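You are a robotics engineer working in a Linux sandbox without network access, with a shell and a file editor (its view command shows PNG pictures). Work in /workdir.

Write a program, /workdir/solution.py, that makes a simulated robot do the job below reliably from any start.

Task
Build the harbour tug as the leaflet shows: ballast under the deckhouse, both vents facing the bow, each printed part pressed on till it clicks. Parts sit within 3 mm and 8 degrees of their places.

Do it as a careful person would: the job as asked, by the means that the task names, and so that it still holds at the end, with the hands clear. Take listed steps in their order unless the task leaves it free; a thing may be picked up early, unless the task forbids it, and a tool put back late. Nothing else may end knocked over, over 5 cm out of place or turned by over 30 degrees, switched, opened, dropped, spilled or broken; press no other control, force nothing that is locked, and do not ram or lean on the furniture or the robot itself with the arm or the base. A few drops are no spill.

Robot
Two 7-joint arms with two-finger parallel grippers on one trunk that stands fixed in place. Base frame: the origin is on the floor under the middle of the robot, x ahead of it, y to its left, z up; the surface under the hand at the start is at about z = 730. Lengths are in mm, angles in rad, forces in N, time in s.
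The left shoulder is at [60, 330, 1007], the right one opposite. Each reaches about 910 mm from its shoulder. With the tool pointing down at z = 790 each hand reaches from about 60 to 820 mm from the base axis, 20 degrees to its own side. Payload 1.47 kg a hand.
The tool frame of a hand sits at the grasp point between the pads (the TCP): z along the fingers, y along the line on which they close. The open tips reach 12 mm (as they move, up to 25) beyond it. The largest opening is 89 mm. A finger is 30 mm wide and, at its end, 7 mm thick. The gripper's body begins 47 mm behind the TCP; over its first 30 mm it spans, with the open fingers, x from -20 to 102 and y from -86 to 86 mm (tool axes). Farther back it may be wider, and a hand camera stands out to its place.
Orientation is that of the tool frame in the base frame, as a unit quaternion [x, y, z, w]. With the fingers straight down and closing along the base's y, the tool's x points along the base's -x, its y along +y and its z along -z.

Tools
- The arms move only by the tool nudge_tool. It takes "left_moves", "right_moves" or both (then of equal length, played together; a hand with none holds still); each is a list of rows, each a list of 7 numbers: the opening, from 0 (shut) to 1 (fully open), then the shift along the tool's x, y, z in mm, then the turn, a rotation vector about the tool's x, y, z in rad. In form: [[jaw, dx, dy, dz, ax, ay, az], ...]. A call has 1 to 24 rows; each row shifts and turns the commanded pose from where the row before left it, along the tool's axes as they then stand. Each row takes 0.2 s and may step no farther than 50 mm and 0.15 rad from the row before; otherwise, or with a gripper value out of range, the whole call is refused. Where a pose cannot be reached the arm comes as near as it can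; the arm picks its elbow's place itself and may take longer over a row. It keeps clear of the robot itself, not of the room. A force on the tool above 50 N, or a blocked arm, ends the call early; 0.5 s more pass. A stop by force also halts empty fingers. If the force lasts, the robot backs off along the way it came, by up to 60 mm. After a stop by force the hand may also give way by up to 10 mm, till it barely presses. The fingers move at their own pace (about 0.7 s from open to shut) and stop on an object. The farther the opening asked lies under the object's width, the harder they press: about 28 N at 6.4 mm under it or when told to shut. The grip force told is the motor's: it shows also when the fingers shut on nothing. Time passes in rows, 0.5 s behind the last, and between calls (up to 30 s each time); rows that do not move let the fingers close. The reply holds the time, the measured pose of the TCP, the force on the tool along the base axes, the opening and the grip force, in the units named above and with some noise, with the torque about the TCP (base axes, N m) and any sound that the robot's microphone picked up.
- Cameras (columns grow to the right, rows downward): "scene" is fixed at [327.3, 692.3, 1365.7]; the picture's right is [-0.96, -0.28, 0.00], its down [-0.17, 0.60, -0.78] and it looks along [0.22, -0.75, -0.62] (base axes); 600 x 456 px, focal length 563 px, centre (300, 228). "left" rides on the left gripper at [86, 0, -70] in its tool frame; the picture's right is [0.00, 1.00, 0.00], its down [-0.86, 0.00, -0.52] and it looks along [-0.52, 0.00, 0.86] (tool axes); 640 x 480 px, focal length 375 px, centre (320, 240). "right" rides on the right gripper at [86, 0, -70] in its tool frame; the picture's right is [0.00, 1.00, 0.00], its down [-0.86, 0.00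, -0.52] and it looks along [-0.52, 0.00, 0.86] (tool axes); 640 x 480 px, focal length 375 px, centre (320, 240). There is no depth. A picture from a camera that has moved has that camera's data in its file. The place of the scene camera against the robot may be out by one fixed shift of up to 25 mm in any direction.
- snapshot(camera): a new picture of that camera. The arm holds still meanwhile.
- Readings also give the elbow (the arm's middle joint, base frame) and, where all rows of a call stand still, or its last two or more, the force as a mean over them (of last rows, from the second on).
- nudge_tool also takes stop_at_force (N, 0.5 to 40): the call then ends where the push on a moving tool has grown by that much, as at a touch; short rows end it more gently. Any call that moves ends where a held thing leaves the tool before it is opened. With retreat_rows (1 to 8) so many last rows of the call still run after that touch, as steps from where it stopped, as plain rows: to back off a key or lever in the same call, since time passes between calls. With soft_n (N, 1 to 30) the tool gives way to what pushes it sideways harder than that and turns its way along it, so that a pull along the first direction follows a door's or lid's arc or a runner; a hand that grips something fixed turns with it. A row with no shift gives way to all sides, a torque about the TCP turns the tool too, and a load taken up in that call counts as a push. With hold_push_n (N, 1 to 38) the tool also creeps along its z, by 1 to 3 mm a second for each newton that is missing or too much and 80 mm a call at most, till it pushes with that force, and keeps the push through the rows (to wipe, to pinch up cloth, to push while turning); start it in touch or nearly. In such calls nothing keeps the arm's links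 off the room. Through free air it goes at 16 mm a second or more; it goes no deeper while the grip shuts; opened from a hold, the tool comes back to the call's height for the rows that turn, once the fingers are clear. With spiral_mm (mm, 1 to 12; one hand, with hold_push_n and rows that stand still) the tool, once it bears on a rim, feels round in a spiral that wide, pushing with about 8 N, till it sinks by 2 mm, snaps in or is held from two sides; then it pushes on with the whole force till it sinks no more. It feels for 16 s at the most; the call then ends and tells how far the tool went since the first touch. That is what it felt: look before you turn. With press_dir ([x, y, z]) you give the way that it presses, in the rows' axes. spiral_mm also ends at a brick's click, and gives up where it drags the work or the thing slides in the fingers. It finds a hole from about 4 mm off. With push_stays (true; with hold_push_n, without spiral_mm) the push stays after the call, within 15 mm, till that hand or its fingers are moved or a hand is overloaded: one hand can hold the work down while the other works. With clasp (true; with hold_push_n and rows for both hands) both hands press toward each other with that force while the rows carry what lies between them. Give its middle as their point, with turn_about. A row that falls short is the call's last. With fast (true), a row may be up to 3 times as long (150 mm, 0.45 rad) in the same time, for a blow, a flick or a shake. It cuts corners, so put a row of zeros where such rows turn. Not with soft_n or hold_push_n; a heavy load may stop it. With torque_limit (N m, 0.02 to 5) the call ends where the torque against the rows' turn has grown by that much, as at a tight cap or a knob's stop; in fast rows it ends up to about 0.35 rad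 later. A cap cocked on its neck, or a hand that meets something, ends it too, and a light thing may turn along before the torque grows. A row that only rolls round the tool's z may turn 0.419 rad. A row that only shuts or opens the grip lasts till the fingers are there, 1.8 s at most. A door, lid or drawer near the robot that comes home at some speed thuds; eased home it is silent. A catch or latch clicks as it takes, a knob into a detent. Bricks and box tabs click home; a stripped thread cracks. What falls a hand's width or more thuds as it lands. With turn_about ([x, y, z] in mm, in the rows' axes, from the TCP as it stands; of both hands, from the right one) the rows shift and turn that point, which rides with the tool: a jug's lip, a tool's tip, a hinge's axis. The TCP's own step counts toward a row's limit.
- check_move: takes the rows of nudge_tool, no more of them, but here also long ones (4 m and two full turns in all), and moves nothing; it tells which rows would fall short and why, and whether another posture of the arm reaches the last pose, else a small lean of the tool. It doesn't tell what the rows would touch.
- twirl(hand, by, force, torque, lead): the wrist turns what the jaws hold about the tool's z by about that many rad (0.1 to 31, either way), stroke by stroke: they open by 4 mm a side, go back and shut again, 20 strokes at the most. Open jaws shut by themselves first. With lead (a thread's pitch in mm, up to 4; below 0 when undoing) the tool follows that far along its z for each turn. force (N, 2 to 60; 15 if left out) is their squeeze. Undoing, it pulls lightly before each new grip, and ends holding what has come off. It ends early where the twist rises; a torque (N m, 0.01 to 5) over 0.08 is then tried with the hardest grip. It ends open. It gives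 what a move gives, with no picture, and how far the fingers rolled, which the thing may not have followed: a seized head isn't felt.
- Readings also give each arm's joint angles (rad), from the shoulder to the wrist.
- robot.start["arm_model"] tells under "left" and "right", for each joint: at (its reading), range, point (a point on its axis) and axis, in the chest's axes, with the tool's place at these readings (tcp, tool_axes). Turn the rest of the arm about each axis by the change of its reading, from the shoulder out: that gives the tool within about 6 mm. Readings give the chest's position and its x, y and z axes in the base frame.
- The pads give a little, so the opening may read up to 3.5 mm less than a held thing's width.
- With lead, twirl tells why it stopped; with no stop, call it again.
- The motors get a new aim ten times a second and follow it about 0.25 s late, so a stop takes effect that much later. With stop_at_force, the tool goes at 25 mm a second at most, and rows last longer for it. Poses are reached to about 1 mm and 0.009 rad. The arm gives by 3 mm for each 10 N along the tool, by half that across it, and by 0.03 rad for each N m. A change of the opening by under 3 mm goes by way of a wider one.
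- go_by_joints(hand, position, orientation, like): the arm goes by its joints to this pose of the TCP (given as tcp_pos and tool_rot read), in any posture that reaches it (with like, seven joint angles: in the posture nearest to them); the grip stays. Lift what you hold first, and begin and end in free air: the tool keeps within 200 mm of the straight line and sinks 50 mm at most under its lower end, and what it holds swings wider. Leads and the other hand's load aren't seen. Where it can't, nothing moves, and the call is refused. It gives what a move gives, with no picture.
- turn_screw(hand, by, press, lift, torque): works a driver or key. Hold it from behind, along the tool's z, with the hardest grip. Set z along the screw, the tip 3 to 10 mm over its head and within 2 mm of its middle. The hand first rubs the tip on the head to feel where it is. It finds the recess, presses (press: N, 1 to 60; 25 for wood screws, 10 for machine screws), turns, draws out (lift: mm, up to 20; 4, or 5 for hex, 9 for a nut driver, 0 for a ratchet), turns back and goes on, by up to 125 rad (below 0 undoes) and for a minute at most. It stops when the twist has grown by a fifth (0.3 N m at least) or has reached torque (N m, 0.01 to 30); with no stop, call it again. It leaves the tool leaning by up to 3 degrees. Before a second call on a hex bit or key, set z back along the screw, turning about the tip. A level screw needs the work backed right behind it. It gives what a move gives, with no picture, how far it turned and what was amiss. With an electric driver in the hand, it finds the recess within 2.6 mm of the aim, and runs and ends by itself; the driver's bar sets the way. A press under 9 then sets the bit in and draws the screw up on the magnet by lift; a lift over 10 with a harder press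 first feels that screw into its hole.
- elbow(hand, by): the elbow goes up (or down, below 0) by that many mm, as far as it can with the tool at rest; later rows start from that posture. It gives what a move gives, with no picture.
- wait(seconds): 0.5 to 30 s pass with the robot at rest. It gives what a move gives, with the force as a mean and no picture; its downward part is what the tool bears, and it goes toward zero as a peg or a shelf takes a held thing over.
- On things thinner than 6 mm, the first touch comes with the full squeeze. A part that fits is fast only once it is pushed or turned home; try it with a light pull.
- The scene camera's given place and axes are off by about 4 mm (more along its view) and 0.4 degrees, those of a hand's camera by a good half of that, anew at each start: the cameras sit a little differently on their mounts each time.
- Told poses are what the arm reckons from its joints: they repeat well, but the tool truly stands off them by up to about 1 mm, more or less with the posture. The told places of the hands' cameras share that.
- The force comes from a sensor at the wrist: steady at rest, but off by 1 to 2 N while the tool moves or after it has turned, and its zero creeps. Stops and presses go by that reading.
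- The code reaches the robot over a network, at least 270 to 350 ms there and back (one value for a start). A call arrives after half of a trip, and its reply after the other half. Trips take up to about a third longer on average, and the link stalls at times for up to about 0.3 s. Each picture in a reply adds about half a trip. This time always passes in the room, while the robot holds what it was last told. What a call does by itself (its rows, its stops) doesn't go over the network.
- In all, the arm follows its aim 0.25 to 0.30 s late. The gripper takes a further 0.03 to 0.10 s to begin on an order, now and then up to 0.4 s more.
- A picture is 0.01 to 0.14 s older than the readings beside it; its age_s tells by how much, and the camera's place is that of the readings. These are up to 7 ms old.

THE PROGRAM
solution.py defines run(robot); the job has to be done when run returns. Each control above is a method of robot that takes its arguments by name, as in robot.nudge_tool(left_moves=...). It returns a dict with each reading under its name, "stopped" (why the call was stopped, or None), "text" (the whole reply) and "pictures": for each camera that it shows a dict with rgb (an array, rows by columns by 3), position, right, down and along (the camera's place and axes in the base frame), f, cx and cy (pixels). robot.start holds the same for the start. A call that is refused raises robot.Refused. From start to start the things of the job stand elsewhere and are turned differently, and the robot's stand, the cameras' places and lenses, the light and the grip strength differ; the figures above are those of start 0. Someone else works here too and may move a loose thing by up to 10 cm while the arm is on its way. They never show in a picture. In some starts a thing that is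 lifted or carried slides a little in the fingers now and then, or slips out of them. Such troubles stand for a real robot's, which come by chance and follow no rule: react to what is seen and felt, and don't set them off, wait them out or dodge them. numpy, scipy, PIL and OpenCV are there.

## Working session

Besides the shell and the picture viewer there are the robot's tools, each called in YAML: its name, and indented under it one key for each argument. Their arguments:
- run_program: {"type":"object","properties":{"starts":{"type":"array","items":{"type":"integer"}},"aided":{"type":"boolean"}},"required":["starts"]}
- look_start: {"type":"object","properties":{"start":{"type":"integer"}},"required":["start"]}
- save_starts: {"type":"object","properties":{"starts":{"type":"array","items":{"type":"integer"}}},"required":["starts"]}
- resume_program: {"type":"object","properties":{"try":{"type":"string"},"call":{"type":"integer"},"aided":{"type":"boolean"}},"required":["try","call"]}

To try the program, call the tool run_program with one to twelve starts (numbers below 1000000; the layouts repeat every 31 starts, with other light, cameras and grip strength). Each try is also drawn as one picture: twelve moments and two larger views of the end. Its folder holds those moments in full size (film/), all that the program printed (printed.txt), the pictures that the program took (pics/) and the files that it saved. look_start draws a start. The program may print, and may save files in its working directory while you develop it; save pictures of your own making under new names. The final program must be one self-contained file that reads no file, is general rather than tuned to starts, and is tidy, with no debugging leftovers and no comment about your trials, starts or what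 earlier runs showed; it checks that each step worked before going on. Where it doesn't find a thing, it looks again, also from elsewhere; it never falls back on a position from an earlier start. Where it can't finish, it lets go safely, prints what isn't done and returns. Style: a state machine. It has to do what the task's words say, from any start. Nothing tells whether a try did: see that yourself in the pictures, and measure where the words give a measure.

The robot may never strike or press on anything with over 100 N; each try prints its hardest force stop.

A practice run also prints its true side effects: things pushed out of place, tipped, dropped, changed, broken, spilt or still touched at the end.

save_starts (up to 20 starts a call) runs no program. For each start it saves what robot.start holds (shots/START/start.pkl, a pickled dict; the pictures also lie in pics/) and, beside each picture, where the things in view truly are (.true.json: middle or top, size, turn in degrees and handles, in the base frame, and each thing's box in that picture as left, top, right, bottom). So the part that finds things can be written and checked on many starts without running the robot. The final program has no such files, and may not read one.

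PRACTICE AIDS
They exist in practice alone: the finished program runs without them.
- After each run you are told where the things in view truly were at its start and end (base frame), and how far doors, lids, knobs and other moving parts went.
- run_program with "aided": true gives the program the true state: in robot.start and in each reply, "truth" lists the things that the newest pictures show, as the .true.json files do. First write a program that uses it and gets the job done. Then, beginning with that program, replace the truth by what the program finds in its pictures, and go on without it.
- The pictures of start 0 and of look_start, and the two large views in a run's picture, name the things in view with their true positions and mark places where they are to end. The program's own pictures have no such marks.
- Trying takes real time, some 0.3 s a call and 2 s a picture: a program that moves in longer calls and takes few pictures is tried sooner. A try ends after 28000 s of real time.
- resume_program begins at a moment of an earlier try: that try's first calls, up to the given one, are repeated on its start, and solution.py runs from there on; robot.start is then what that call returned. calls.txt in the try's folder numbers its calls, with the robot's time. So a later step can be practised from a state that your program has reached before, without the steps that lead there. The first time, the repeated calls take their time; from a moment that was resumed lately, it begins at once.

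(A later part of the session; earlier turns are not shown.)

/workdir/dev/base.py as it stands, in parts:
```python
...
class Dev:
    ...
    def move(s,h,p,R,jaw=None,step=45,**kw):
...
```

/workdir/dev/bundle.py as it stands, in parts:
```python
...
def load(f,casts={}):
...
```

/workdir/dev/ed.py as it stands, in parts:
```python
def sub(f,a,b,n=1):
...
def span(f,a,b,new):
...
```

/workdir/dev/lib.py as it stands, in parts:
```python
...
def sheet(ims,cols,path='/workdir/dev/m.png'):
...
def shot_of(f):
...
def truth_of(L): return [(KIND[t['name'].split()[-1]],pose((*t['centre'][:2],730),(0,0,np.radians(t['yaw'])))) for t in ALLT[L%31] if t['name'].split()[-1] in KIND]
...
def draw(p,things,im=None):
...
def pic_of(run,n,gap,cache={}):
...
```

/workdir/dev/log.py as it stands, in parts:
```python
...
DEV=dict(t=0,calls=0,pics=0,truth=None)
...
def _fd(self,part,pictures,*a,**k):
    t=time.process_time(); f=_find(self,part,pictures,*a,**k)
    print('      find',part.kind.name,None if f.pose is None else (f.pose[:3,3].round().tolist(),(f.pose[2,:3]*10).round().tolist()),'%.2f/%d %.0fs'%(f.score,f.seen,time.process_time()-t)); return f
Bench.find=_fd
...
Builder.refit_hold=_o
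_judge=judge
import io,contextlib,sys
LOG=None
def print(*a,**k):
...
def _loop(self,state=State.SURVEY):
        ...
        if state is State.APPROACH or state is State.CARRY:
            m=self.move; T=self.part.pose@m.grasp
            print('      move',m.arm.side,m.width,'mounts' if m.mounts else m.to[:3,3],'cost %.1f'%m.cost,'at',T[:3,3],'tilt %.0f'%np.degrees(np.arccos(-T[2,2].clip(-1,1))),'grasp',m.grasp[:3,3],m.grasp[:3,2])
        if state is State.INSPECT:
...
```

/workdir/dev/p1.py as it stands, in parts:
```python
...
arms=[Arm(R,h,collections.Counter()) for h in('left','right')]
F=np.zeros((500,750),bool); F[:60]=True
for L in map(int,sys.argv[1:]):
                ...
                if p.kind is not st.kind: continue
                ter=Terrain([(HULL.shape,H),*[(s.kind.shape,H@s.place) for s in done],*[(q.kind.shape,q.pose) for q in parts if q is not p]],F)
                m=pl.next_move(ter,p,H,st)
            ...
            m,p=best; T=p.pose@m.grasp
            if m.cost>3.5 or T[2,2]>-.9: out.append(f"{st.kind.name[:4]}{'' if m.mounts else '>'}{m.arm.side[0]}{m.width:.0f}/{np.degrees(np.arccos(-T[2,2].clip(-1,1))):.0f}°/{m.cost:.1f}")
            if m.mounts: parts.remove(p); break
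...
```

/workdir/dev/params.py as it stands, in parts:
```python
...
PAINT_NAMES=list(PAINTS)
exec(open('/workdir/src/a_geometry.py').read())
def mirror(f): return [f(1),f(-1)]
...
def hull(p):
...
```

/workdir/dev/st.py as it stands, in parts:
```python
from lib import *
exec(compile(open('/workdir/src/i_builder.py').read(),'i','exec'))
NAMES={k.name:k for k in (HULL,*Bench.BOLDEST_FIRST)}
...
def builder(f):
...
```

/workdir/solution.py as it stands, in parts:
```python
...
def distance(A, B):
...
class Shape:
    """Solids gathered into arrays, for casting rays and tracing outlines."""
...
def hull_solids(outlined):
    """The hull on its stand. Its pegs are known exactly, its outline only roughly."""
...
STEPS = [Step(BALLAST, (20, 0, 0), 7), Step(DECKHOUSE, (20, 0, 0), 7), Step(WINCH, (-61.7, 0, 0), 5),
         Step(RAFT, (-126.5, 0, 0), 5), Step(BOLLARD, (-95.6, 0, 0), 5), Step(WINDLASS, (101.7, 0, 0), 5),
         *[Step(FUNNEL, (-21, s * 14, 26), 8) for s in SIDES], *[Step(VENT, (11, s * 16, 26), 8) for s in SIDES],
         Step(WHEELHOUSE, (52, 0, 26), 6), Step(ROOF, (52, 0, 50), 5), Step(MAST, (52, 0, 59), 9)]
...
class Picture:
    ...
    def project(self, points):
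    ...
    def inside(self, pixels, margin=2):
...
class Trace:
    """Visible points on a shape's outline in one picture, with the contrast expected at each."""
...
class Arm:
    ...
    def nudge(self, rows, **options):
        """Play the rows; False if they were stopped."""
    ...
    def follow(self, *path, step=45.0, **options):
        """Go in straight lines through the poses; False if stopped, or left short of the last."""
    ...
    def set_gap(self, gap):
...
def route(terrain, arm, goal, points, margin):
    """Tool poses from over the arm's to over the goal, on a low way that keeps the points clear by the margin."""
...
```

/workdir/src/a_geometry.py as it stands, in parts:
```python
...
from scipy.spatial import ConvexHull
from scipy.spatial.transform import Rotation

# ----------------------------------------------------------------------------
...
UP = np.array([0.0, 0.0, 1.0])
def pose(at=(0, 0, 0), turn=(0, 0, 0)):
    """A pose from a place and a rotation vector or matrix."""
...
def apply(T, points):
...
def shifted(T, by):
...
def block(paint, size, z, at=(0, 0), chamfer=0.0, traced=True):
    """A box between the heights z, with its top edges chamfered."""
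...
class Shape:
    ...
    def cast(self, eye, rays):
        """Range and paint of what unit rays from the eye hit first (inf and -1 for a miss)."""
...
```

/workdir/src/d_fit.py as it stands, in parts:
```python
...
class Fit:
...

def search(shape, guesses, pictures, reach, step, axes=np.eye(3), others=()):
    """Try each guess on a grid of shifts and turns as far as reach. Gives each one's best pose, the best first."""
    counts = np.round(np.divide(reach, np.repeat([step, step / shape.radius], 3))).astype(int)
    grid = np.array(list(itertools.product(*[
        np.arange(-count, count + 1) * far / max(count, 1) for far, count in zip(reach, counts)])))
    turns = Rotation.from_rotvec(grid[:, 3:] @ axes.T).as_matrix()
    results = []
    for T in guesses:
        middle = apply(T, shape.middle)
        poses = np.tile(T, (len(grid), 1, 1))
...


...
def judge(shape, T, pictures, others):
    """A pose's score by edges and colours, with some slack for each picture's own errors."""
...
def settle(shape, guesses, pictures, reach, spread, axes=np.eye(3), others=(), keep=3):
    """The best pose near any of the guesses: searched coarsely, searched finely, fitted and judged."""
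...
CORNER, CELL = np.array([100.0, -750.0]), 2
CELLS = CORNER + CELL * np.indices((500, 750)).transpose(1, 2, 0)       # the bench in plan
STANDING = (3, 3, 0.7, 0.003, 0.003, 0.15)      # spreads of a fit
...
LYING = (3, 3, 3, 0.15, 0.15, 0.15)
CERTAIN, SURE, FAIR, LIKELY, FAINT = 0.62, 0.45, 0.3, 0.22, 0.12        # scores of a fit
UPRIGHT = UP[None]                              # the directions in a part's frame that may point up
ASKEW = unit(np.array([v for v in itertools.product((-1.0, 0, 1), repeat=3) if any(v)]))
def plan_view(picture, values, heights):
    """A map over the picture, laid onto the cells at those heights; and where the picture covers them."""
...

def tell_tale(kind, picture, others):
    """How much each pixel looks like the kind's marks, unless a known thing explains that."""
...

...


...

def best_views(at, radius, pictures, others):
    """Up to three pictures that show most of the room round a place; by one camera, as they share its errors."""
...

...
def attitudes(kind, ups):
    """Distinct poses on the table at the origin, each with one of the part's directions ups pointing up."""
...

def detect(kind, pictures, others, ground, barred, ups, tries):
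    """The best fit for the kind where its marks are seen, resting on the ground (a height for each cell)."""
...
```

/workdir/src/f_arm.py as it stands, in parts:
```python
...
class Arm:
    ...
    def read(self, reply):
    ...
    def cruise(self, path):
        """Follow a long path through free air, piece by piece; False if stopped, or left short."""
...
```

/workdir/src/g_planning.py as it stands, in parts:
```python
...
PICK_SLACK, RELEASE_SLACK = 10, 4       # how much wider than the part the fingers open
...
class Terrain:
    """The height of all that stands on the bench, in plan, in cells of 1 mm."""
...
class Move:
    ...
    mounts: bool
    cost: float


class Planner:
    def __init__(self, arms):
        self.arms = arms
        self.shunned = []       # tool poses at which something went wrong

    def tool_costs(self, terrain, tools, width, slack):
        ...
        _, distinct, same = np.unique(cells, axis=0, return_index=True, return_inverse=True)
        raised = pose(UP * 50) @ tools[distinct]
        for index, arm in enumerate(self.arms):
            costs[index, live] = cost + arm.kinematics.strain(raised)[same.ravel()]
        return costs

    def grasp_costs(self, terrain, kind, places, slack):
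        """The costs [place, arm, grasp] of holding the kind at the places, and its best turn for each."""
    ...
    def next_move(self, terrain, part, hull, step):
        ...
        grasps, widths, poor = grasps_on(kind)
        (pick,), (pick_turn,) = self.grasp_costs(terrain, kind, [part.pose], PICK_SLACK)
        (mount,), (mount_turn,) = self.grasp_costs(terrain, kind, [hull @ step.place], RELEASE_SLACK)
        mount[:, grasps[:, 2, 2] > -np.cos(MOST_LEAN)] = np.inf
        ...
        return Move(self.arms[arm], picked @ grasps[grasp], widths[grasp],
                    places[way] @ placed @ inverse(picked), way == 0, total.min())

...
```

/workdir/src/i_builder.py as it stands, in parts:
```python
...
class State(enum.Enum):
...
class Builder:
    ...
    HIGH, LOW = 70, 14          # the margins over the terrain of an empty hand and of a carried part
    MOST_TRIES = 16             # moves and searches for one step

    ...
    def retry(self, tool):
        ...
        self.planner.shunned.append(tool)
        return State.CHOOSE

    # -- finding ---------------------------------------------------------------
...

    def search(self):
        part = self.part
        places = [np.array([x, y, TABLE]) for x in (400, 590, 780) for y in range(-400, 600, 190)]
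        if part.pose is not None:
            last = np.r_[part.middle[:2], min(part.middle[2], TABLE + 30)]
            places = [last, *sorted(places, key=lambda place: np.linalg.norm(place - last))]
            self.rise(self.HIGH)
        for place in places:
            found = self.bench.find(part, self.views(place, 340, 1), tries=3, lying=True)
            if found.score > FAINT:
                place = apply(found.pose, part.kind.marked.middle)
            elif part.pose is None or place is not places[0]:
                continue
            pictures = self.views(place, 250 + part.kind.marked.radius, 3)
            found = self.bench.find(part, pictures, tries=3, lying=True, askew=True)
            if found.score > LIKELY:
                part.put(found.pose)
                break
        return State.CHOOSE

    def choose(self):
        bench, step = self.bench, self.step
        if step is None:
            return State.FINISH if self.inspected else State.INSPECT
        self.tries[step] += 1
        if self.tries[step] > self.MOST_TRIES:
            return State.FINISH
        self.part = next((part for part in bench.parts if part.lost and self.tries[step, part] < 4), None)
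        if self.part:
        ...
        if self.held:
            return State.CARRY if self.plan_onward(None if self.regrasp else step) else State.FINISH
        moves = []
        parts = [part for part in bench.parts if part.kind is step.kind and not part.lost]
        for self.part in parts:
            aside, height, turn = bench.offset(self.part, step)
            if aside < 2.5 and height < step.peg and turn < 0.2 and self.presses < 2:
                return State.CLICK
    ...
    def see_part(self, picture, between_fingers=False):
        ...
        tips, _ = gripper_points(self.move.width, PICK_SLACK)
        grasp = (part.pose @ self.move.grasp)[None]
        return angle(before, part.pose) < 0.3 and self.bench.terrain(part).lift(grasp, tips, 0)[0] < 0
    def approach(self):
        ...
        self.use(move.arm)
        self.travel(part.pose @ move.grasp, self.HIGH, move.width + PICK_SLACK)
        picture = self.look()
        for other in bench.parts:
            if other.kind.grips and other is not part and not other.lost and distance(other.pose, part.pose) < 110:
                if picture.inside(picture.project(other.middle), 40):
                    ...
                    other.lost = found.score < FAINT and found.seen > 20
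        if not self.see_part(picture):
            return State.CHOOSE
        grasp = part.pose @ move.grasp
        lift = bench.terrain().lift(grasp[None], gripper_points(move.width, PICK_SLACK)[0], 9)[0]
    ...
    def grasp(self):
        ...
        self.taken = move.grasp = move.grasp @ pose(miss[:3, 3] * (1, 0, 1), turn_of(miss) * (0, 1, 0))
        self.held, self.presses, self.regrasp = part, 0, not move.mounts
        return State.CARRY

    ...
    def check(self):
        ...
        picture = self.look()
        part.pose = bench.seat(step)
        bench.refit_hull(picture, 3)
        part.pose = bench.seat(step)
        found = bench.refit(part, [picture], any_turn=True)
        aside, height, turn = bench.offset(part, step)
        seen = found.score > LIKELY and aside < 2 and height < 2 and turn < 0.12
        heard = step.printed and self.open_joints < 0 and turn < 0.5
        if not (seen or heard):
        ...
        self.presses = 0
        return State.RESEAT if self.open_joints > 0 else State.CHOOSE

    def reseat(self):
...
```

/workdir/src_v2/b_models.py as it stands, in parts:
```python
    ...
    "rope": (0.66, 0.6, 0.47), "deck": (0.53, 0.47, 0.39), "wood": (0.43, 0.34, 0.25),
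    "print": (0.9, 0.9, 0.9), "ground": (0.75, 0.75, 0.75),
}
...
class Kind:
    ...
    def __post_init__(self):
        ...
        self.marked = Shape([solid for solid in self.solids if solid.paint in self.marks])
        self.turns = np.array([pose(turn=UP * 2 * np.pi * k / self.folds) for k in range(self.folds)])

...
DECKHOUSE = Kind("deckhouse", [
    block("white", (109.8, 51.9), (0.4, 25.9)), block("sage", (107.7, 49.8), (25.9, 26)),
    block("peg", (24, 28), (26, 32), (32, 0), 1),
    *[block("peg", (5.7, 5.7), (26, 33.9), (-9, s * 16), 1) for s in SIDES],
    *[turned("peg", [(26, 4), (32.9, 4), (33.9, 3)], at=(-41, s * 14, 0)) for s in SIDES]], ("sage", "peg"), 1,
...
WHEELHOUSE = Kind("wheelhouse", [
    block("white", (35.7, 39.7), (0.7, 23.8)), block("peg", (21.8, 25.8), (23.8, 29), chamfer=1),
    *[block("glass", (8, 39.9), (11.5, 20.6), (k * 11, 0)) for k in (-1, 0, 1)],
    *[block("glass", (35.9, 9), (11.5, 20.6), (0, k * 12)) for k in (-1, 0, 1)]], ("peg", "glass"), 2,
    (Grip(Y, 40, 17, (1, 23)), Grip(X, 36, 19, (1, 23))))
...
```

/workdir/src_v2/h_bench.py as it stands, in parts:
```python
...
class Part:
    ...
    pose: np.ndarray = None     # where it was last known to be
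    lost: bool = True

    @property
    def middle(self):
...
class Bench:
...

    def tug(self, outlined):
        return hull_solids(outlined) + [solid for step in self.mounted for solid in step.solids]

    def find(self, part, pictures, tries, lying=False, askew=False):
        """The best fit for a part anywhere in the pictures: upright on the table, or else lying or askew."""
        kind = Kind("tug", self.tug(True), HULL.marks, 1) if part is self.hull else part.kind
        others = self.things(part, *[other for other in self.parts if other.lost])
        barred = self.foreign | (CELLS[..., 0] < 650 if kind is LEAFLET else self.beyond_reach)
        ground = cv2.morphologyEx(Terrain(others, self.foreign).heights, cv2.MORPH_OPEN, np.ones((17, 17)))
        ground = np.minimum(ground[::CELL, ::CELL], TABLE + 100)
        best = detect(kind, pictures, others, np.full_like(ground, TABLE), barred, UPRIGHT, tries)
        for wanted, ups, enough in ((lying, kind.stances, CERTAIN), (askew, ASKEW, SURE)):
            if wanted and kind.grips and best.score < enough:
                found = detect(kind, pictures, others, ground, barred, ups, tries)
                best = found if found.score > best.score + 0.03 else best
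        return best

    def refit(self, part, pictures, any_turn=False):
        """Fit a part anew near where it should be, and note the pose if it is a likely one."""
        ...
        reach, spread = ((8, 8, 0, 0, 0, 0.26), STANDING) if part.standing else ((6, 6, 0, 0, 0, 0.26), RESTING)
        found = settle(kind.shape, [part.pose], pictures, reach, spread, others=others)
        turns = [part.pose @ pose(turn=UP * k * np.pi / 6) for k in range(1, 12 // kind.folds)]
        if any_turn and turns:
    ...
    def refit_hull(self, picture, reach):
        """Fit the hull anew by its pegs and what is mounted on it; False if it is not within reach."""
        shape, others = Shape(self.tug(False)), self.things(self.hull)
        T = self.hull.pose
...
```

View /workdir/dev/m.png

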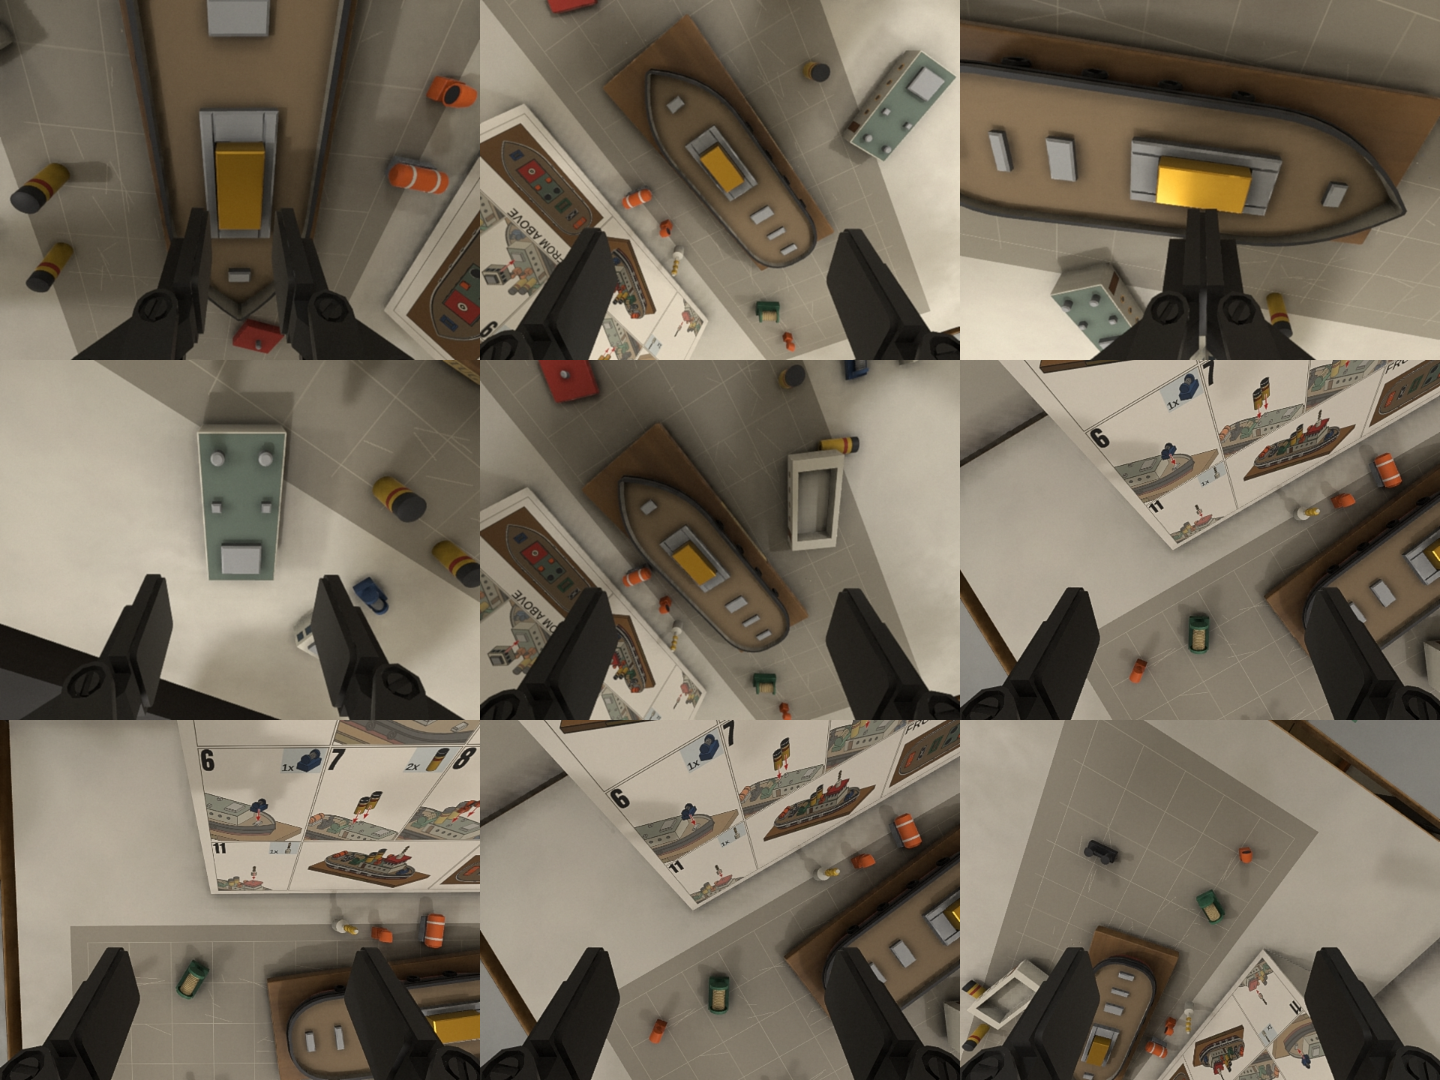

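```bash
cd /workdir; for d in runs/0[12][0-9]_* runs/030_*; do f=$d/log.txt; [ -f $f ] || f=$d/printed.txt; n=$(grep -c "^CARRY" $f 2>/dev/null); l=$(grep -c "left the tool" $f); t=$(grep -c thud $f); [ "$n" != 0 ] && echo "$d carries $n left $l thud $t"; done; grep -h -B3 "left the tool" runs/0[12]*/log.txt runs/0[12]*/printed.txt 2>/dev/null | cut -c1-160 | grep -v "move\|refit\|hull" | head -30; grep -h "hold " runs/025*/log.txt runs/030*/log.txt | awk '{print}' | grep -n False | cut -c1-120
```

```text
runs/020_start0 carries 7 left 1 thud 0
runs/021_start0 carries 9 left 1 thud 0
runs/021_start8 carries 15 left 1 thud 0
runs/025_start22 carries 15 left 0 thud 0
runs/025_start6 carries 19 left 0 thud 0
runs/025_start8 carries 15 left 0 thud 0
runs/030_start158 carries 2 left 0 thud 1
runs/030_start160 carries 24 left 0 thud 0
runs/030_start167 carries 25 left 0 thud 0
runs/030_start180 carries 9 left 0 thud 0
runs/030_start184 carries 25 left 0 thud 0
open [ 0.17  0.02 -0.31 -0.04 -0.   -0.01] 0.79 None
gap 13.2 21.9
hold-plan [-0.37  0.07 -0.53  0.16 -0.2  -0.02]
carry stopped stopped in row 9 (right hand): the held thing left the tool; the commanded pose is now the measured one 0.0
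--
CARRY ballast t=103 call=31 pic=11 cpu=45 {}
       STOP stopped in row 2 (right hand): the held thing left the tool; the commanded pose is now the [409.6 115.5 787.7] 0.0
--
CHOOSE winch t=250 call=125 pic=27 cpu=72 {'snap': 1}
CARRY winch t=250 call=125 pic=27 cpu=72 {'snap': 1}
       STOP stopped in row 1 (left hand): the held thing left the tool; the commanded pose is now the  [617.4  70.7 853. ] 0.0
--
CARRY roof t=1097 call=608 pic=118 cpu=228 {'snap': 11, 'pop': 6}
       STOP stopped in row 5 (right hand): the held thing left the tool; the commanded pose is now the [500.2 132.5 877.5] 0.0
14:      hold [0. 0. 0. 0. 0. 0.] ['0.11', '0.79'] False 16.7
38:      hold [0. 0. 0. 0. 0. 0.] ['0.24', '0.77'] False 34.0
48:      hold [0. 0. 0. 0. 0. 0.] ['0.29', '0.28'] False 13.2
50:      hold [0. 0. 0. 0. 0. 0.] ['0.29', '0.29'] False 13.2
68:      hold [0. 0. 0. 0. 0. 0.] ['0.20', '0.68'] False 16.1
102:      hold [-5.9  0.2  2.2  0.3 41.7  0.2] ['0.24', '0.37'] False 33.8
122:      hold [-5.8 -0.   0.3  0.8 22.7 -0.7] ['0.34', '0.44'] False 20.0
125:      hold [-8.3 -0.4  4.8 -0.4 34.5 -0.1] ['0.20', '0.36'] False 20.0
153:      hold [  3.   -0.2   1.3   0.1 -17.3  -0.4] ['0.77', '0.83'] False 38.1
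```

```bash
cd /workdir; cp -r src src_v3; python - <<'EOF'
import sys; sys.path.insert(0,'dev')
from ed import *
# check
span('i_builder.py','''        part.pose = bench.seat(step)
        bench.refit_hull(picture, 3)''','''        heard =''','''        part.pose = bench.seat(step)
        bench.hull.lost = not bench.refit_hull(picture, 3)
        part.pose = bench.seat(step)
        found = bench.refit(part, [picture], any_turn=True)
        aside, height, turn = bench.offset(part, step)
        seen = found.score > LIKELY and aside < 3 and height < 2.5 and turn < 0.12 and not bench.hull.lost
''')
sub('i_builder.py','''        return State.RESEAT if self.open_joints > 0 else State.CHOOSE
''','''        return State.CHOOSE
''')
sub('i_builder.py','''        bench, step = self.bench, self.step
        if step is None:
            return State.FINISH if self.inspected else State.INSPECT
        self.tries[step] += 1
        if self.tries[step] > self.MOST_TRIES:
            return State.FINISH
''','''        bench, step = self.bench, self.step
        self.tries[step] += 1
        if self.tries[step] > self.MOST_TRIES:
            return State.FINISH
''')
sub('i_builder.py','''            return State.CARRY if self.plan_onward(None if self.regrasp else step) else State.FINISH
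''','''            return State.CARRY if self.plan_onward(None if self.regrasp else step) else State.FINISH
        if self.open_joints > 0:
            return State.RESEAT
        if step is None:
            return State.FINISH if self.inspected else State.INSPECT
''')
sub('h_bench.py','''        found = settle(kind.shape, [part.pose], pictures, reach, spread, others=others)
''','''        found = max(settle(kind.shape, [part.pose], pictures, share * np.array(reach), spread, others=others)
                    for share in (0.2, 1))
''')
# reach
sub('g_planning.py','''        raised = pose(UP * 50) @ tools[distinct]
        for index, arm in enumerate(self.arms):
            costs[index, live] = cost + arm.kinematics.strain(raised)[same.ravel()]
''','''        for index, arm in enumerate(self.arms):
            hardest = tools[distinct]       # near the shoulder the way in is harder than its end
            hardest[:, 2, 3] += 50 * (np.linalg.norm(hardest[:, :3, 3] - arm.kinematics.shoulder, axis=1) < 650)
            costs[index, live] = cost + arm.kinematics.strain(hardest)[same.ravel()]
''')
# skew
sub('g_planning.py','''    cost: float

''','''    cost: float
    skew: float = 0.0       # how far the closing fingers will turn the part

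    def pick(self, part):
        """The tool pose at which the fingers close."""
        return part.pose @ pose(turn=UP * self.skew) @ self.grasp

''')
sub('g_planning.py','''        (pick,), (pick_turn,) = self.grasp_costs(terrain, kind, [part.pose], PICK_SLACK)
''','''        slant = part.standing * np.clip(7 / np.ptp(kind.shape.corners[:, :2], axis=0).max(), 0.2, 0.45)
        for skew in dict.fromkeys(slant * np.array([0, 0.5, -0.5, 1, -1])):
            (pick,), (pick_turn,) = self.grasp_costs(terrain, kind, [part.pose @ pose(turn=UP * skew)], PICK_SLACK)
            if np.isfinite(pick.min()):
                break
''')
sub('g_planning.py','way == 0, total.min())','way == 0, total.min(), skew)')
sub('i_builder.py','grasp = (part.pose @ self.move.grasp)[None]','grasp = self.move.pick(part)[None]')
sub('i_builder.py','self.travel(part.pose @ move.grasp, self.HIGH','self.travel(move.pick(part), self.HIGH')
sub('i_builder.py','grasp = part.pose @ move.grasp','grasp = move.pick(part)',3)
EOF
grep -n "part.pose @ move.grasp\|move.pick" src/i_builder.py
cd dev; cat > lf.py <<'EOF'
from st import *
out={}
for L in range(31):
    f=glob.glob(f'/workdir/shots/{L}/pics/*scene.png')
    if not f: f=[g for g in glob.glob('/workdir/shots/*/pics/*scene.png') if int(g.split('/')[3])%31==L]
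    s=shot_of(f[0]); p=Picture(s,'left',colour_cast([s['rgb']]))
    b=Bench([np.array([60,330,1007]),np.array([60,-330,1007])])
    b.hull.put([T for k,T in truth_of(L) if k is HULL][0])
    r=b.find(b.parts[1],[p],6); out[L]=r.pose
    print(L,None if r.pose is None else (r.pose[:3,3].round().tolist(),round(np.degrees(np.arctan2(r.pose[1,0],r.pose[0,0])))),'%.2f'%r.score,end=' | ')
pickle.dump(out,open('leaflets.pkl','wb'))
EOF
OMP_NUM_THREADS=1 python lf.py
```

```text
236:        grasp = self.move.pick(part)[None]
242:        self.travel(move.pick(part), self.HIGH, move.width + PICK_SLACK)
251:        grasp = move.pick(part)
259:        grasp = move.pick(part)
264:        grasp = move.pick(part)
0 ([810.0, -73.0, 734.0], -2) 0.64 | 1 ([788.0, 118.0, 733.0], -5) 0.62 | 2 ([853.0, -64.0, 733.0], 2) 0.57 | 3 ([835.0, -209.0, 733.0], 1) 0.58 | 4 ([818.0, 121.0, 733.0], 2) 0.63 | 5 ([864.0, -12.0, 733.0], 0) 0.63 | 6 ([827.0, -198.0, 733.0], 2) 0.54 | 7 ([844.0, -14.0, 733.0], 0) 0.54 | 8 ([823.0, -67.0, 733.0], 1) 0.59 | 9 ([824.0, -70.0, 733.0], 0) 0.66 | 10 ([835.0, -80.0, 733.0], -1) 0.65 | 11 ([827.0, 67.0, 733.0], 0) 0.58 | 12 ([811.0, 23.0, 733.0], 0) 0.59 | 13 ([835.0, 97.0, 733.0], 1) 0.62 | 14 ([834.0, 94.0, 734.0], 1) 0.65 | 15 ([808.0, -163.0, 733.0], 5) 0.62 | 16 ([825.0, 24.0, 733.0], 0) 0.57 | 17 ([830.0, -202.0, 733.0], 0) 0.63 | 18 ([842.0, -121.0, 734.0], 0) 0.56 | 19 ([842.0, 125.0, 733.0], 1) 0.57 | 20 ([853.0, -159.0, 733.0], -3) 0.58 | 21 ([828.0, 3.0, 733.0], 1) 0.64 | 22 ([813.0, 45.0, 733.0], -1) 0.60 | 23 ([824.0, 6.0, 733.0], 0) 0.63 | 24 ([874.0, -189.0, 733.0], 0) 0.57 | 25 ([817.0, 45.0, 734.0], -1) 0.65 | 26 ([801.0, -28.0, 733.0], 3) 0.67 | 27 ([824.0, 22.0, 733.0], 1) 0.58 | 28 ([832.0, -50.0, 733.0], 0) 0.59 | 29 ([839.0, -89.0, 733.0],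 0) 0.57 | 30 ([879.0, -110.0, 733.0], 0) 0.63 | 
```

```bash
cd /workdir/dev; python - <<'EOF'
s=open('p1.py').read()
s=s.replace("F=np.zeros","LF=pickle.load(open('/workdir/dev/leaflets.pkl','rb'))\nF=np.zeros").replace("Terrain([(HULL.shape,H),","Terrain([(HULL.shape,H),(LEAFLET.shape,levelled(LF[L])),").replace('''/{m.cost:.1f}")''','''/{m.cost:.1f}"+(f"~{m.skew:.2f}" if m.skew else ""))''').replace("m.cost>3.5 or T[2,2]>-.9","m.cost>4.5 or m.skew")
open('p1.py','w').write(s)
EOF
export OMP_NUM_THREADS=1; (python p1.py 25 27 11 5 2 9 18 20 24 28 30 0 1 3 4 6 > p1a.txt 2>&1 &) ; python p1.py 7 8 10 12 13 14 15 16 17 19 21 22 23 26 29 > p1b.txt 2>&1; sleep 20; cat p1a.txt p1b.txt
```

```text
25 22 vent>r13/60°/13.5~-0.23
27 10 ventr13/24°/6.1
11 5 
5 4 ventr13/12°/4.6
2 4 
9 4 
18 5 
20 5 
24 4 
28 4 
30 5 
0 14 vent>l13/12°/9.5
1 4 
3 9 
4 5 
6 5 
7 11 
8 4 
10 4 
12 7 boll>l14/0°/7.3
13 4 
14 4 
15 8 ventl13/24°/6.8
16 5 
17 5 
19 5 ventl13/36°/5.1
21 4 
22 5 
23 6 
26 5 
29 13 vent>l13/12°/9.5
```

```bash
cd /workdir; python - <<'EOF'
import sys; sys.path.insert(0,'dev')
from ed import *
sub('b_models.py','''block("sage", (107.7, 49.8), (25.9, 26)),
''','''block("sage", (107.7, 49.8), (25.9, 26)),
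    block("hollow", (85, 40), (0.3, 0.4)),
''')
sub('b_models.py','''chamfer=1),
    *[block("glass", (8, 39.9)''','''chamfer=1),
    block("hollow", (25, 29), (0.6, 0.7)),
    *[block("glass", (8, 39.9)''')
sub('b_models.py','''"print": (0.9, 0.9, 0.9),''','''"hollow": (0.55, 0.55, 0.54), "print": (0.9, 0.9, 0.9),''')
sub('a_geometry.py','from scipy.spatial.transform import Rotation\n','from scipy.spatial.transform import Rotation\n')
span('d_fit.py','''    counts = np.round(np.divide''','''    turns = Rotation.from_rotvec(grid''','''    counts = np.round(np.divide(reach, np.repeat([step, step / shape.radius], 3))).astype(int)
    if np.prod(2 * counts + 1) > 4000:
        grid = SCATTER * reach
    else:
        grid = np.array(list(itertools.product(*[
            np.arange(-count, count + 1) * far / max(count, 1) for far, count in zip(reach, counts)])))
''')
sub('d_fit.py','''def search(shape''','''SCATTER = np.vstack([np.zeros(6), np.random.default_rng(0).triangular(-1, 0, 1, (1200, 6))])   # for too big a grid


def search(shape''')
span('d_fit.py','def tell_tale','def best_views','''def tell_tale(kind, picture, others, plain):
    """How much each pixel looks like the kind's marks or, for a plain thing, shows any detail; but for known things."""
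    def marked(colours):
        return np.max([likeness(colours, PAINT_NAMES.index(mark)) for mark in kind.marks], axis=0)

    def unless(paints, values):
        lit = 3 * np.argwhere(values[::3, ::3] > 0.1)
        paint = picture.cast([*picture.hand, *others], lit[:, ::-1])[1]
        explained = np.zeros(values.shape, np.uint8)
        explained[tuple(lit[paints[paint] & (paint >= 0)].T)] = 1
        return values * (cv2.dilate(explained, np.ones((11, 11))) == 0)

    image = cv2.GaussianBlur(picture.image, (0, 0), 0.8)
    marks = np.maximum(marked(image) - likeness(image, PAINT_NAMES.index("ground")), 0)
    marks = unless((marked(PAINT_RGB) > 0.15) | np.isin(PAINT_NAMES, ("hand", "print")), marks)
    if plain:
        slope = np.hypot(*np.gradient(np.log(cv2.GaussianBlur(image.mean(2), (0, 0), 1.2) + 0.05)))
        marks = marks + unless(np.ones(len(PAINTS), bool), np.clip(slope / 0.03 - 0.6, 0, 1))
    return marks


def sightings(kind, pictures, others, heights, odds, plain):
    """Places at the cells' heights where signs of the kind gather, the likeliest first."""
    views = [plan_view(picture, tell_tale(kind, picture, others, plain), heights) for picture in pictures]
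    glow = sum(view for view, _ in views) / np.maximum(sum(covered for _, covered in views), 1)
    glow = cv2.GaussianBlur(glow * (odds > 0), (0, 0), 0.35 * kind.marked.radius / CELL)
    peaks = (glow == cv2.dilate(glow, np.ones((9, 9)))) & (glow > 0.01)
    return np.c_[CELLS[peaks], heights[peaks]][np.argsort(-(glow * odds)[peaks])]


''')
span('d_fit.py','def detect(',None,'''def detect(kind, pictures, others, ground, odds, ups, tries):
    """The best fit for the kind where signs of it are seen; ground and odds give each cell's height and weight."""
    poses = [T for T in attitudes(kind, ups) if kind is not LEAFLET or T[0, 0] > 0.8]     # it faces the robot
    middles = [apply(T, kind.marked.middle) for T in poses]
    height, far, shape = np.mean(middles, 0)[2], 0.3 * kind.marked.radius + 6, kind.shape
    toppled, coarse = len(ups) > 1, max(shape.radius / 12, 1.5)
    best = Fit(None, 0.0, 0.0)
    for at in sightings(kind, pictures, others, ground + height - TABLE, odds, toppled and kind.white)[:tries]:
        views = best_views(at, kind.marked.radius, pictures, others)
        if views and best.score < SURE:
            guesses = [shifted(T, at - (*middle[:2], height)) for T, middle in zip(poses, middles)]
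            reach, spread = (far, far, 0, 0, 0, 0.26), STANDING
            if toppled:
                guesses = search(shape, guesses, views[:1], reach, 1.3 * coarse, others=others)[:24]
                guesses = search(shape, guesses, views, (9, 9, 9, 0.45, 0.45, 0.3), coarse, others=others)[:10]
                reach, spread = (5, 5, 5, 0.25, 0.25, 0.2), LYING
            best = max(best, settle(shape, guesses, views, reach, spread, others=others))
    return best


''')
sub('b_models.py','''        self.turns = np.array([pose(turn=UP * 2''','''        self.white = self.solids[0].paint == "white" and len(self.grips) > 1     # may lie with its marks hidden
        self.turns = np.array([pose(turn=UP * 2''')
span('h_bench.py','''    def find(self''','''    def refit(self''','''    def find(self, part, pictures, tries, near=None, lying=False, askew=False):
        """The best fit for a part in the pictures, first near a place: upright on the table, or else lying or askew."""
        kind = Kind("tug", self.tug(True), HULL.marks, 1) if part is self.hull else part.kind
        others = self.things(part, *[other for other in self.parts if other.lost])
        ground = cv2.morphologyEx(Terrain(others, self.foreign).heights, cv2.MORPH_OPEN, np.ones((17, 17)))
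        ground = np.minimum(ground[::CELL, ::CELL], TABLE + 100)
        odds = 1.0 * ~(self.foreign | (CELLS[..., 0] < 650 if kind is LEAFLET else self.beyond_reach))
        if near is not None:
            odds /= 1 + np.sum((CELLS - near[:2]) ** 2, 2) / 100 ** 2
        best = detect(kind, pictures, others, np.full_like(ground, TABLE), odds, UPRIGHT, tries)
        for wanted, ups, enough in ((lying, kind.stances, CERTAIN), (askew, ASKEW, SURE)):
            if wanted and kind.grips and best.score < enough:
                found = detect(kind, pictures, others, ground, odds, ups, tries)
                best = found if found.score > best.score + 0.03 else best
        return best

''')
EOF
cd dev; cat > s1.py <<'EOF'
from st import *
run='030_start158'; b=builder(run+'/state_0088.pkl'); bench=b.bench
part=[p for p in bench.parts if p.kind is DECKHOUSE][0]; print(part.pose[:3,3],bench.hull.pose[:3,3])
ims=[]
for ns in ([23],[33],[23,33]):
    ps=[pic_of(run,n,88.8) for n in ns]
    t=time.time(); f=bench.find(part,ps,3,near=part.middle,lying=True); print(ns,f.pose[:3,3],f.pose[2,:3],f.score,f.seen,time.time()-t)
    p=ps[0]; ims.append(draw(p,[(part.kind.shape,f.pose)]+bench.things(part)))
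    if len(ns)==1: ims.append(cv2.cvtColor(np.uint8(np.clip(tell_tale(DECKHOUSE,p,bench.things(part),True),0,1)*255),cv2.COLOR_GRAY2BGR))
sheet(ims[:4],2)
EOF
OMP_NUM_THREADS=1 python s1.py
```

```text
[ 649.14 -154.79  811.7 ] [ 649.47 -133.28  728.98]
[23] [ 536.29 -140.46  765.73] [-0.08 -0.02 -1.  ] 0.75274394017134 195.1 14.189797639846802
[33] [ 538.04 -131.11  750.75] [-0.58  0.8  -0.13] 0.38194469426973904 93.50000000000003 14.86144495010376
[23, 33] [ 852.37 -212.62  729.68] [0. 0. 1.] 0.3225988642356427 66.1 16.996715307235718
```

View /workdir/dev/m.png

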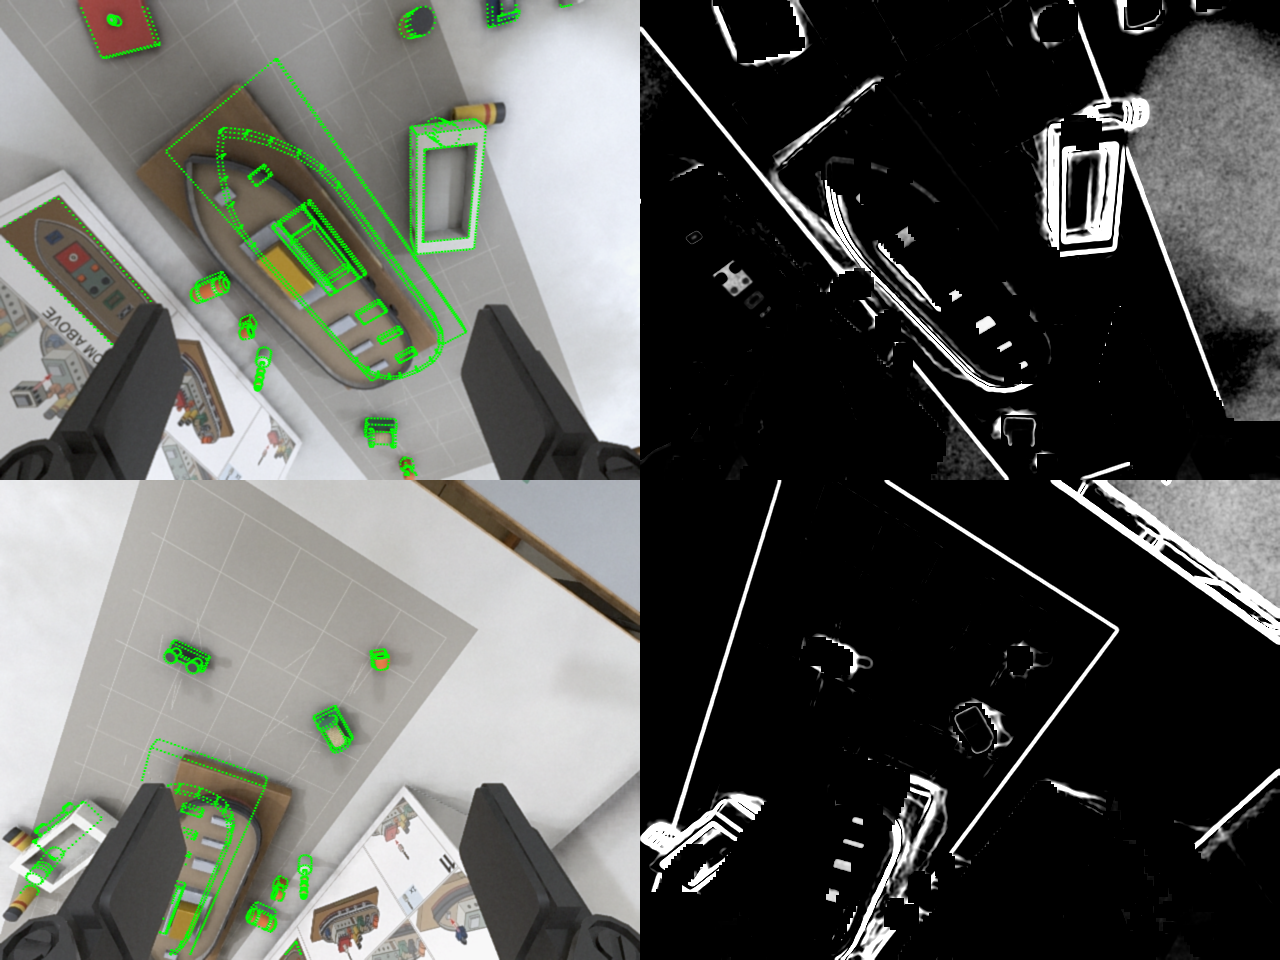

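```bash
cd /workdir; python - <<'EOF'
import sys; sys.path.insert(0,'dev')
from ed import *
sub('d_fit.py','''            best = max(best, settle(shape, guesses, views, reach, spread, others=others))
''','''            found = settle(shape, guesses, views, reach, spread, others=others)
            whole = sum(Trace(view, shape, found.pose).trust.sum() for view in views)
            found.score *= min(1.0, found.seen / (0.5 * whole + 1))       # what is mostly hidden proves little
            best = max(best, found)
''')
sub('h_bench.py','''    lost: bool = True
''','''    lost: bool = True
    missed_at: np.ndarray = None    # where it first went missing since it was last in the hand
''')
sub('h_bench.py','''    def tug(self, outlined):
        return hull_solids(outlined) + [solid for step in self.mounted for solid in step.solids]
''','''    def tug(self, outlined):
        solids = hull_solids(outlined) + [solid for step in self.mounted for solid in step.solids]
        return Kind("tug", solids, HULL.marks, 1)

    def review(self, picture, round_part, within):
        """Refit the things near a part, and note those that are not where they were."""
        for part in self.parts:
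            if part is round_part or part.lost or not picture.inside(picture.project(part.middle), 40):
                continue
            if part is self.hull:
                found = judge(self.tug(True).shape, part.pose, [picture], self.things(part))
                part.lost = found.score < LIKELY and found.seen > 200
            elif part.kind.grips and distance(part.pose, round_part.pose) < within:
                found = self.refit(part, [picture])
                part.lost = found.score < FAINT and found.seen > 20
''')
sub('h_bench.py','''Kind("tug", self.tug(True), HULL.marks, 1) if part''','''self.tug(True) if part''')
sub('h_bench.py','Shape(self.tug(False))','self.tug(False).shape')
span('i_builder.py','''        for other in bench.parts:
            if other.kind.grips''','''        if not self.see_part(picture):''','''        bench.review(picture, part, 110)
''')
span('i_builder.py','    def search(self):','    def choose(self):','''    def search(self):
        part, bench = self.part, self.bench
        places = [np.array([x, y, TABLE]) for x in (400, 590, 780) for y in range(-400, 600, 190)]
        if part.pose is not None:
            if part.missed_at is None or part is bench.hull:
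                part.missed_at = np.r_[part.middle[:2], min(part.middle[2], TABLE + 30)]
            places = [part.missed_at, *sorted(places, key=lambda place: np.linalg.norm(place - part.missed_at))]
        best = Fit(None, LIKELY, 0)
        for place in places:
            first = place is part.missed_at
            pictures = self.views(place, 340, 1 + first)
            if first and pictures:
                bench.review(pictures[0], part, 150)
                if bench.hull.lost and part is not bench.hull:
                    return State.CHOOSE
            found = bench.find(part, pictures, 4, near=place, lying=True)
            if found.score > FAINT or first:
                spot = apply(found.pose, part.kind.marked.middle) if found.score > FAINT else place
                pictures = self.views(spot, 220 + part.kind.marked.radius, 3)
                best = max(best, bench.find(part, pictures, 3, near=spot, lying=True, askew=True))
            if best.score > FAIR:
                break
        if best.pose is not None:
            part.put(best.pose)
        return State.CHOOSE

''')
sub('i_builder.py','''        self.held, self.presses, self.regrasp = part, 0, not move.mounts
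''','''        self.held, self.presses, self.regrasp, part.missed_at = part, 0, not move.mounts, None
''')
sub('i_builder.py','MOST_TRIES = 16','MOST_TRIES = 20')
s=open('dev/log.py').read()
s=s.replace('''    print('      find',part.kind.name,None if f.pose is None else (f.pose[:3,3].round().tolist(),(f.pose[2,:3]*10).round().tolist()),'%.2f/%d %.0fs'%(f.score,f.seen,time.process_time()-t)); return f''',
'''    tr=[np.round(x['centre']).tolist() for x in DEV['truth'] or [] if part.kind.name in x['name'].split()[-1:]+x['name'].split()[:1]*('ballast' in x['name'])] if k.get('lying') else ''
    print('      find',part.kind.name,None if f.pose is None else (apply(f.pose,part.kind.shape.middle).round().tolist(),(f.pose[2,:3]*10).round().tolist()),'%.2f/%d %.0fs'%(f.score,f.seen,time.process_time()-t),'pic',DEV['pics'],'truth',tr); return f''')
s=s.replace('''_judge=judge
''','''_rv=Bench.review
def _rvw(self,picture,part,within):
    h=self.hull
    if not h.lost and h is not part and picture.inside(picture.project(h.middle),40):
        f=_judge(self.tug(True).shape,h.pose,[picture],self.things(h)); print('      tug %.2f/%d'%(f.score,f.seen))
    _rv(self,picture,part,within)
Bench.review=_rvw
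_re=Arm.raise_elbow
def _ree(self):
    q=self.joints; T=self.tool; _re(self)
    if q is not self.joints: print('      elbow %.2f -> %.2f moved %.1f'%(q[2],self.joints[2],distance(T,self.tool)))
Arm.raise_elbow=_ree
_judge=judge
''')
s=s.replace("T=self.part.pose@m.grasp","T=m.pick(self.part)").replace("'grasp',m.grasp[:3,3],m.grasp[:3,2])","'grasp',m.grasp[:3,3],m.grasp[:3,2],'up',self.part.pose[2,:3],m.skew or '')")
open('dev/log.py','w').write(s)
EOF
cat > dev/x_drop.py <<'EOF'

# ---------------- forced drops (practice only) ----------------
DROPPED=set(); RNG=None
def HOOK(self,state):
    global RNG
    if RNG is None: RNG=np.random.default_rng(int(abs(self.arms[0].cast[0])*1e6)%99991+int(self.arm.tool[0,3]*10)+SEED)
    if state is State.FINISH and self.step is not None and self.step.kind is not DECKHOUSE and not self.held:
        print('! gave up',self.step.kind.name); st=self.step; b=self.bench
        p=[p for p in b.parts if p.kind is st.kind]
        for q in b.parts: q.lost=q.pose is None
        b.mounted.append(st); self.unheard+=st.printed
        if p: b.parts.remove(p[0])
        return State.CHOOSE
    if state is State.CARRY and self.move.mounts and self.step not in DROPPED and STEPS.index(self.step) in WHICH:
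        DROPPED.add(self.step); arm=self.arm
        path=route(self.bench.terrain(self.held),arm,self.goal,self.bulk(0),self.LOW+10)
        u=RNG.random(); k=len(path) if u<0.45 else int(RNG.uniform(.3,1)*len(path))
        arm.follow(path[0],step=30); arm.cruise(path[1:k])
        if u<0.2: arm.follow(shifted(self.goal,(*RNG.normal(0,1.5,2),self.step.peg+10)))
        arm.opening=self.move.width+6
        if k<len(path): arm.follow(*path[k:k+3],step=15)
        else: arm.nudge([np.zeros(6)]*2)
        arm.set_gap(0); self.holding()
        print('      DROP',self.step.kind.name,'u=%.2f'%u,self.part.pose[:3,3],'held' if self.held else '')
        return State.CHOOSE
EOF
echo "WHICH=range(13); SEED=0" > dev/x_cfg.py; dev/mk.sh src/[a-i]_*.py dev/log.py dev/x_drop.py dev/x_cfg.py; python -m pyflakes solution.py 2>/dev/null | head; python -c "import ast;ast.parse(open('solution.py').read())"
```

```text
(no output)
```

run_program:
  starts: [184,167]
  aided: true

```text
start 184: the program ran to its end; ended at 3716 s after 1661 calls; force stops 0; side effects: none; picture: runs/032_start184/film.png
truly, at the start (base frame, mm): tug hull middle [613.0, -77.0, 757.0], turned 99.0 degrees; ballast block middle [505.0, 156.0, 739.0], turned -157.0 degrees; deckhouse middle [447.0, 364.0, 747.0], turned -53.0 degrees; towing winch middle [697.0, 176.0, 744.0], turned -147.0 degrees; towing bollard middle [646.0, 294.0, 743.0], turned -76.0 degrees; life raft middle [696.0, 418.0, 742.0], turned -67.0 degrees; anchor windlass middle [725.0, -177.0, 741.0], turned 177.0 degrees; tug funnel middle [707.0, -308.0, 750.0], turned -32.0 degrees; tug funnel middle [739.0, 28.0, 750.0], turned -138.0 degrees; cowl vent middle [559.0, 211.0, 744.0], turned 49.0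 degrees; cowl vent middle [791.0, 231.0, 744.0], turned -5.0 degrees; wheelhouse middle [420.0, -4.0, 744.0], turned -69.0 degrees; wheelhouse roof middle [744.0, -248.0, 739.0], turned 54.0 degrees; lamp mast middle [639.0, -280.0, 757.0], turned 36.0 degrees; corner post middle [536.0, -469.0, 766.0], turned 82.0 degrees
truly, at the end (base frame, mm): tug hull middle [613.0, -78.0, 757.0], turned 99.0 degrees; deckhouse middle [610.0, -58.0, 789.0], turned 98.0 degrees; towing winch middle [622.0, -139.0, 787.0], turned 98.0 degrees; towing bollard middle [627.0, -172.0, 785.0], turned -82.0 degrees; life raft middle [632.0, -203.0, 784.0], turned 98.0 degrees; anchor windlass middle [598.0, 23.0, 784.0], turned 98.0 degrees; tug funnel middle [602.0, -100.0, 818.0], turned 6.0 degrees; tug funnel middle [630.0, -96.0, 818.0], turned -79.0 degrees; cowl vent middle [596.0, -69.0, 812.0], turned 99.0 degrees; wheelhouse middle [606.0, -26.0, 813.0], turned -81.0 degrees; wheelhouse roof middle [606.0, -26.0, 831.0], turned 99.0 degrees; lamp mast middle [503.0, 73.0, 737.0], turned -143.0 degrees; corner post middle [530.0, -655.0, 766.0], turned -82.0 degrees; corner post middle [536.0, -593.0, 766.0], turned 10.0 degrees; corner post middle [530.0, -531.0, 766.0], turned -96.0 degrees; corner post middle [536.0, -469.0, 766.0], turned 82.0 degrees
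! gave up mast
! gave up mast
Joints not heard to click: 1

start 167: the program ran to its end; ended at 1332 s after 656 calls; force stops 0; side effects: none; picture: runs/032_start167/film.png
truly, at the start (base frame, mm): tug hull middle [637.0, 84.0, 757.0], turned -99.0 degrees; ballast block middle [745.0, 484.0, 739.0], turned -171.0 degrees; deckhouse middle [494.0, 333.0, 747.0], turned 16.0 degrees; towing winch middle [655.0, 365.0, 744.0], turned 108.0 degrees; towing bollard middle [764.0, 156.0, 743.0], turned 112.0 degrees; life raft middle [424.0, 47.0, 742.0], turned -149.0 degrees; anchor windlass middle [423.0, -52.0, 741.0], turned -26.0 degrees; tug funnel middle [556.0, -223.0, 750.0], turned 155.0 degrees; tug funnel middle [627.0, -342.0, 750.0], turned 72.0 degrees; cowl vent middle [744.0, -270.0, 744.0], turned 170.0 degrees; cowl vent middle [499.0, -130.0, 744.0], turned 172.0 degrees; wheelhouse middle [602.0, -134.0, 744.0], turned -50.0 degrees; wheelhouse roof middle [364.0, -149.0, 739.0], turned -75.0 degrees; lamp mast middle [518.0, -45.0, 757.0], turned -116.0 degrees; corner post middle [536.0, -419.0, 766.0], turned 82.0 degrees; corner post middle [530.0, -481.0, 766.0], turned -96.0 degrees
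truly, at the end (base frame, mm): tug hull middle [637.0, 84.0, 757.0], turned -99.0 degrees; deckhouse middle [634.0, 64.0, 789.0], turned -99.0 degrees; towing winch middle [647.0, 145.0, 787.0], turned -99.0 degrees; towing bollard middle [652.0, 179.0, 785.0], turned -98.0 degrees; life raft middle [657.0, 210.0, 784.0], turned -99.0 degrees; anchor windlass middle [490.0, -52.0, 741.0], turned 19.0 degrees; tug funnel middle [556.0, -223.0, 750.0], turned 155.0 degrees; tug funnel middle [627.0, -342.0, 750.0], turned 72.0 degrees; cowl vent middle [744.0, -270.0, 744.0], turned 170.0 degrees; cowl vent middle [499.0, -130.0, 744.0], turned 172.0 degrees; wheelhouse middle [602.0, -134.0, 744.0], turned -50.0 degrees; wheelhouse roof middle [364.0, -149.0, 739.0], turned -75.0 degrees; lamp mast middle [518.0, -45.0, 757.0], turned -116.0 degrees; corner post middle [530.0, -605.0, 766.0], turned -82.0 degrees; corner post middle [536.0, -543.0, 766.0], turned 10.0 degrees; corner post middle [530.0, -481.0, 766.0], turned -96.0 degrees
Not mounted: windlass, funnel, funnel, vent, vent, wheelhouse, roof, mast
```

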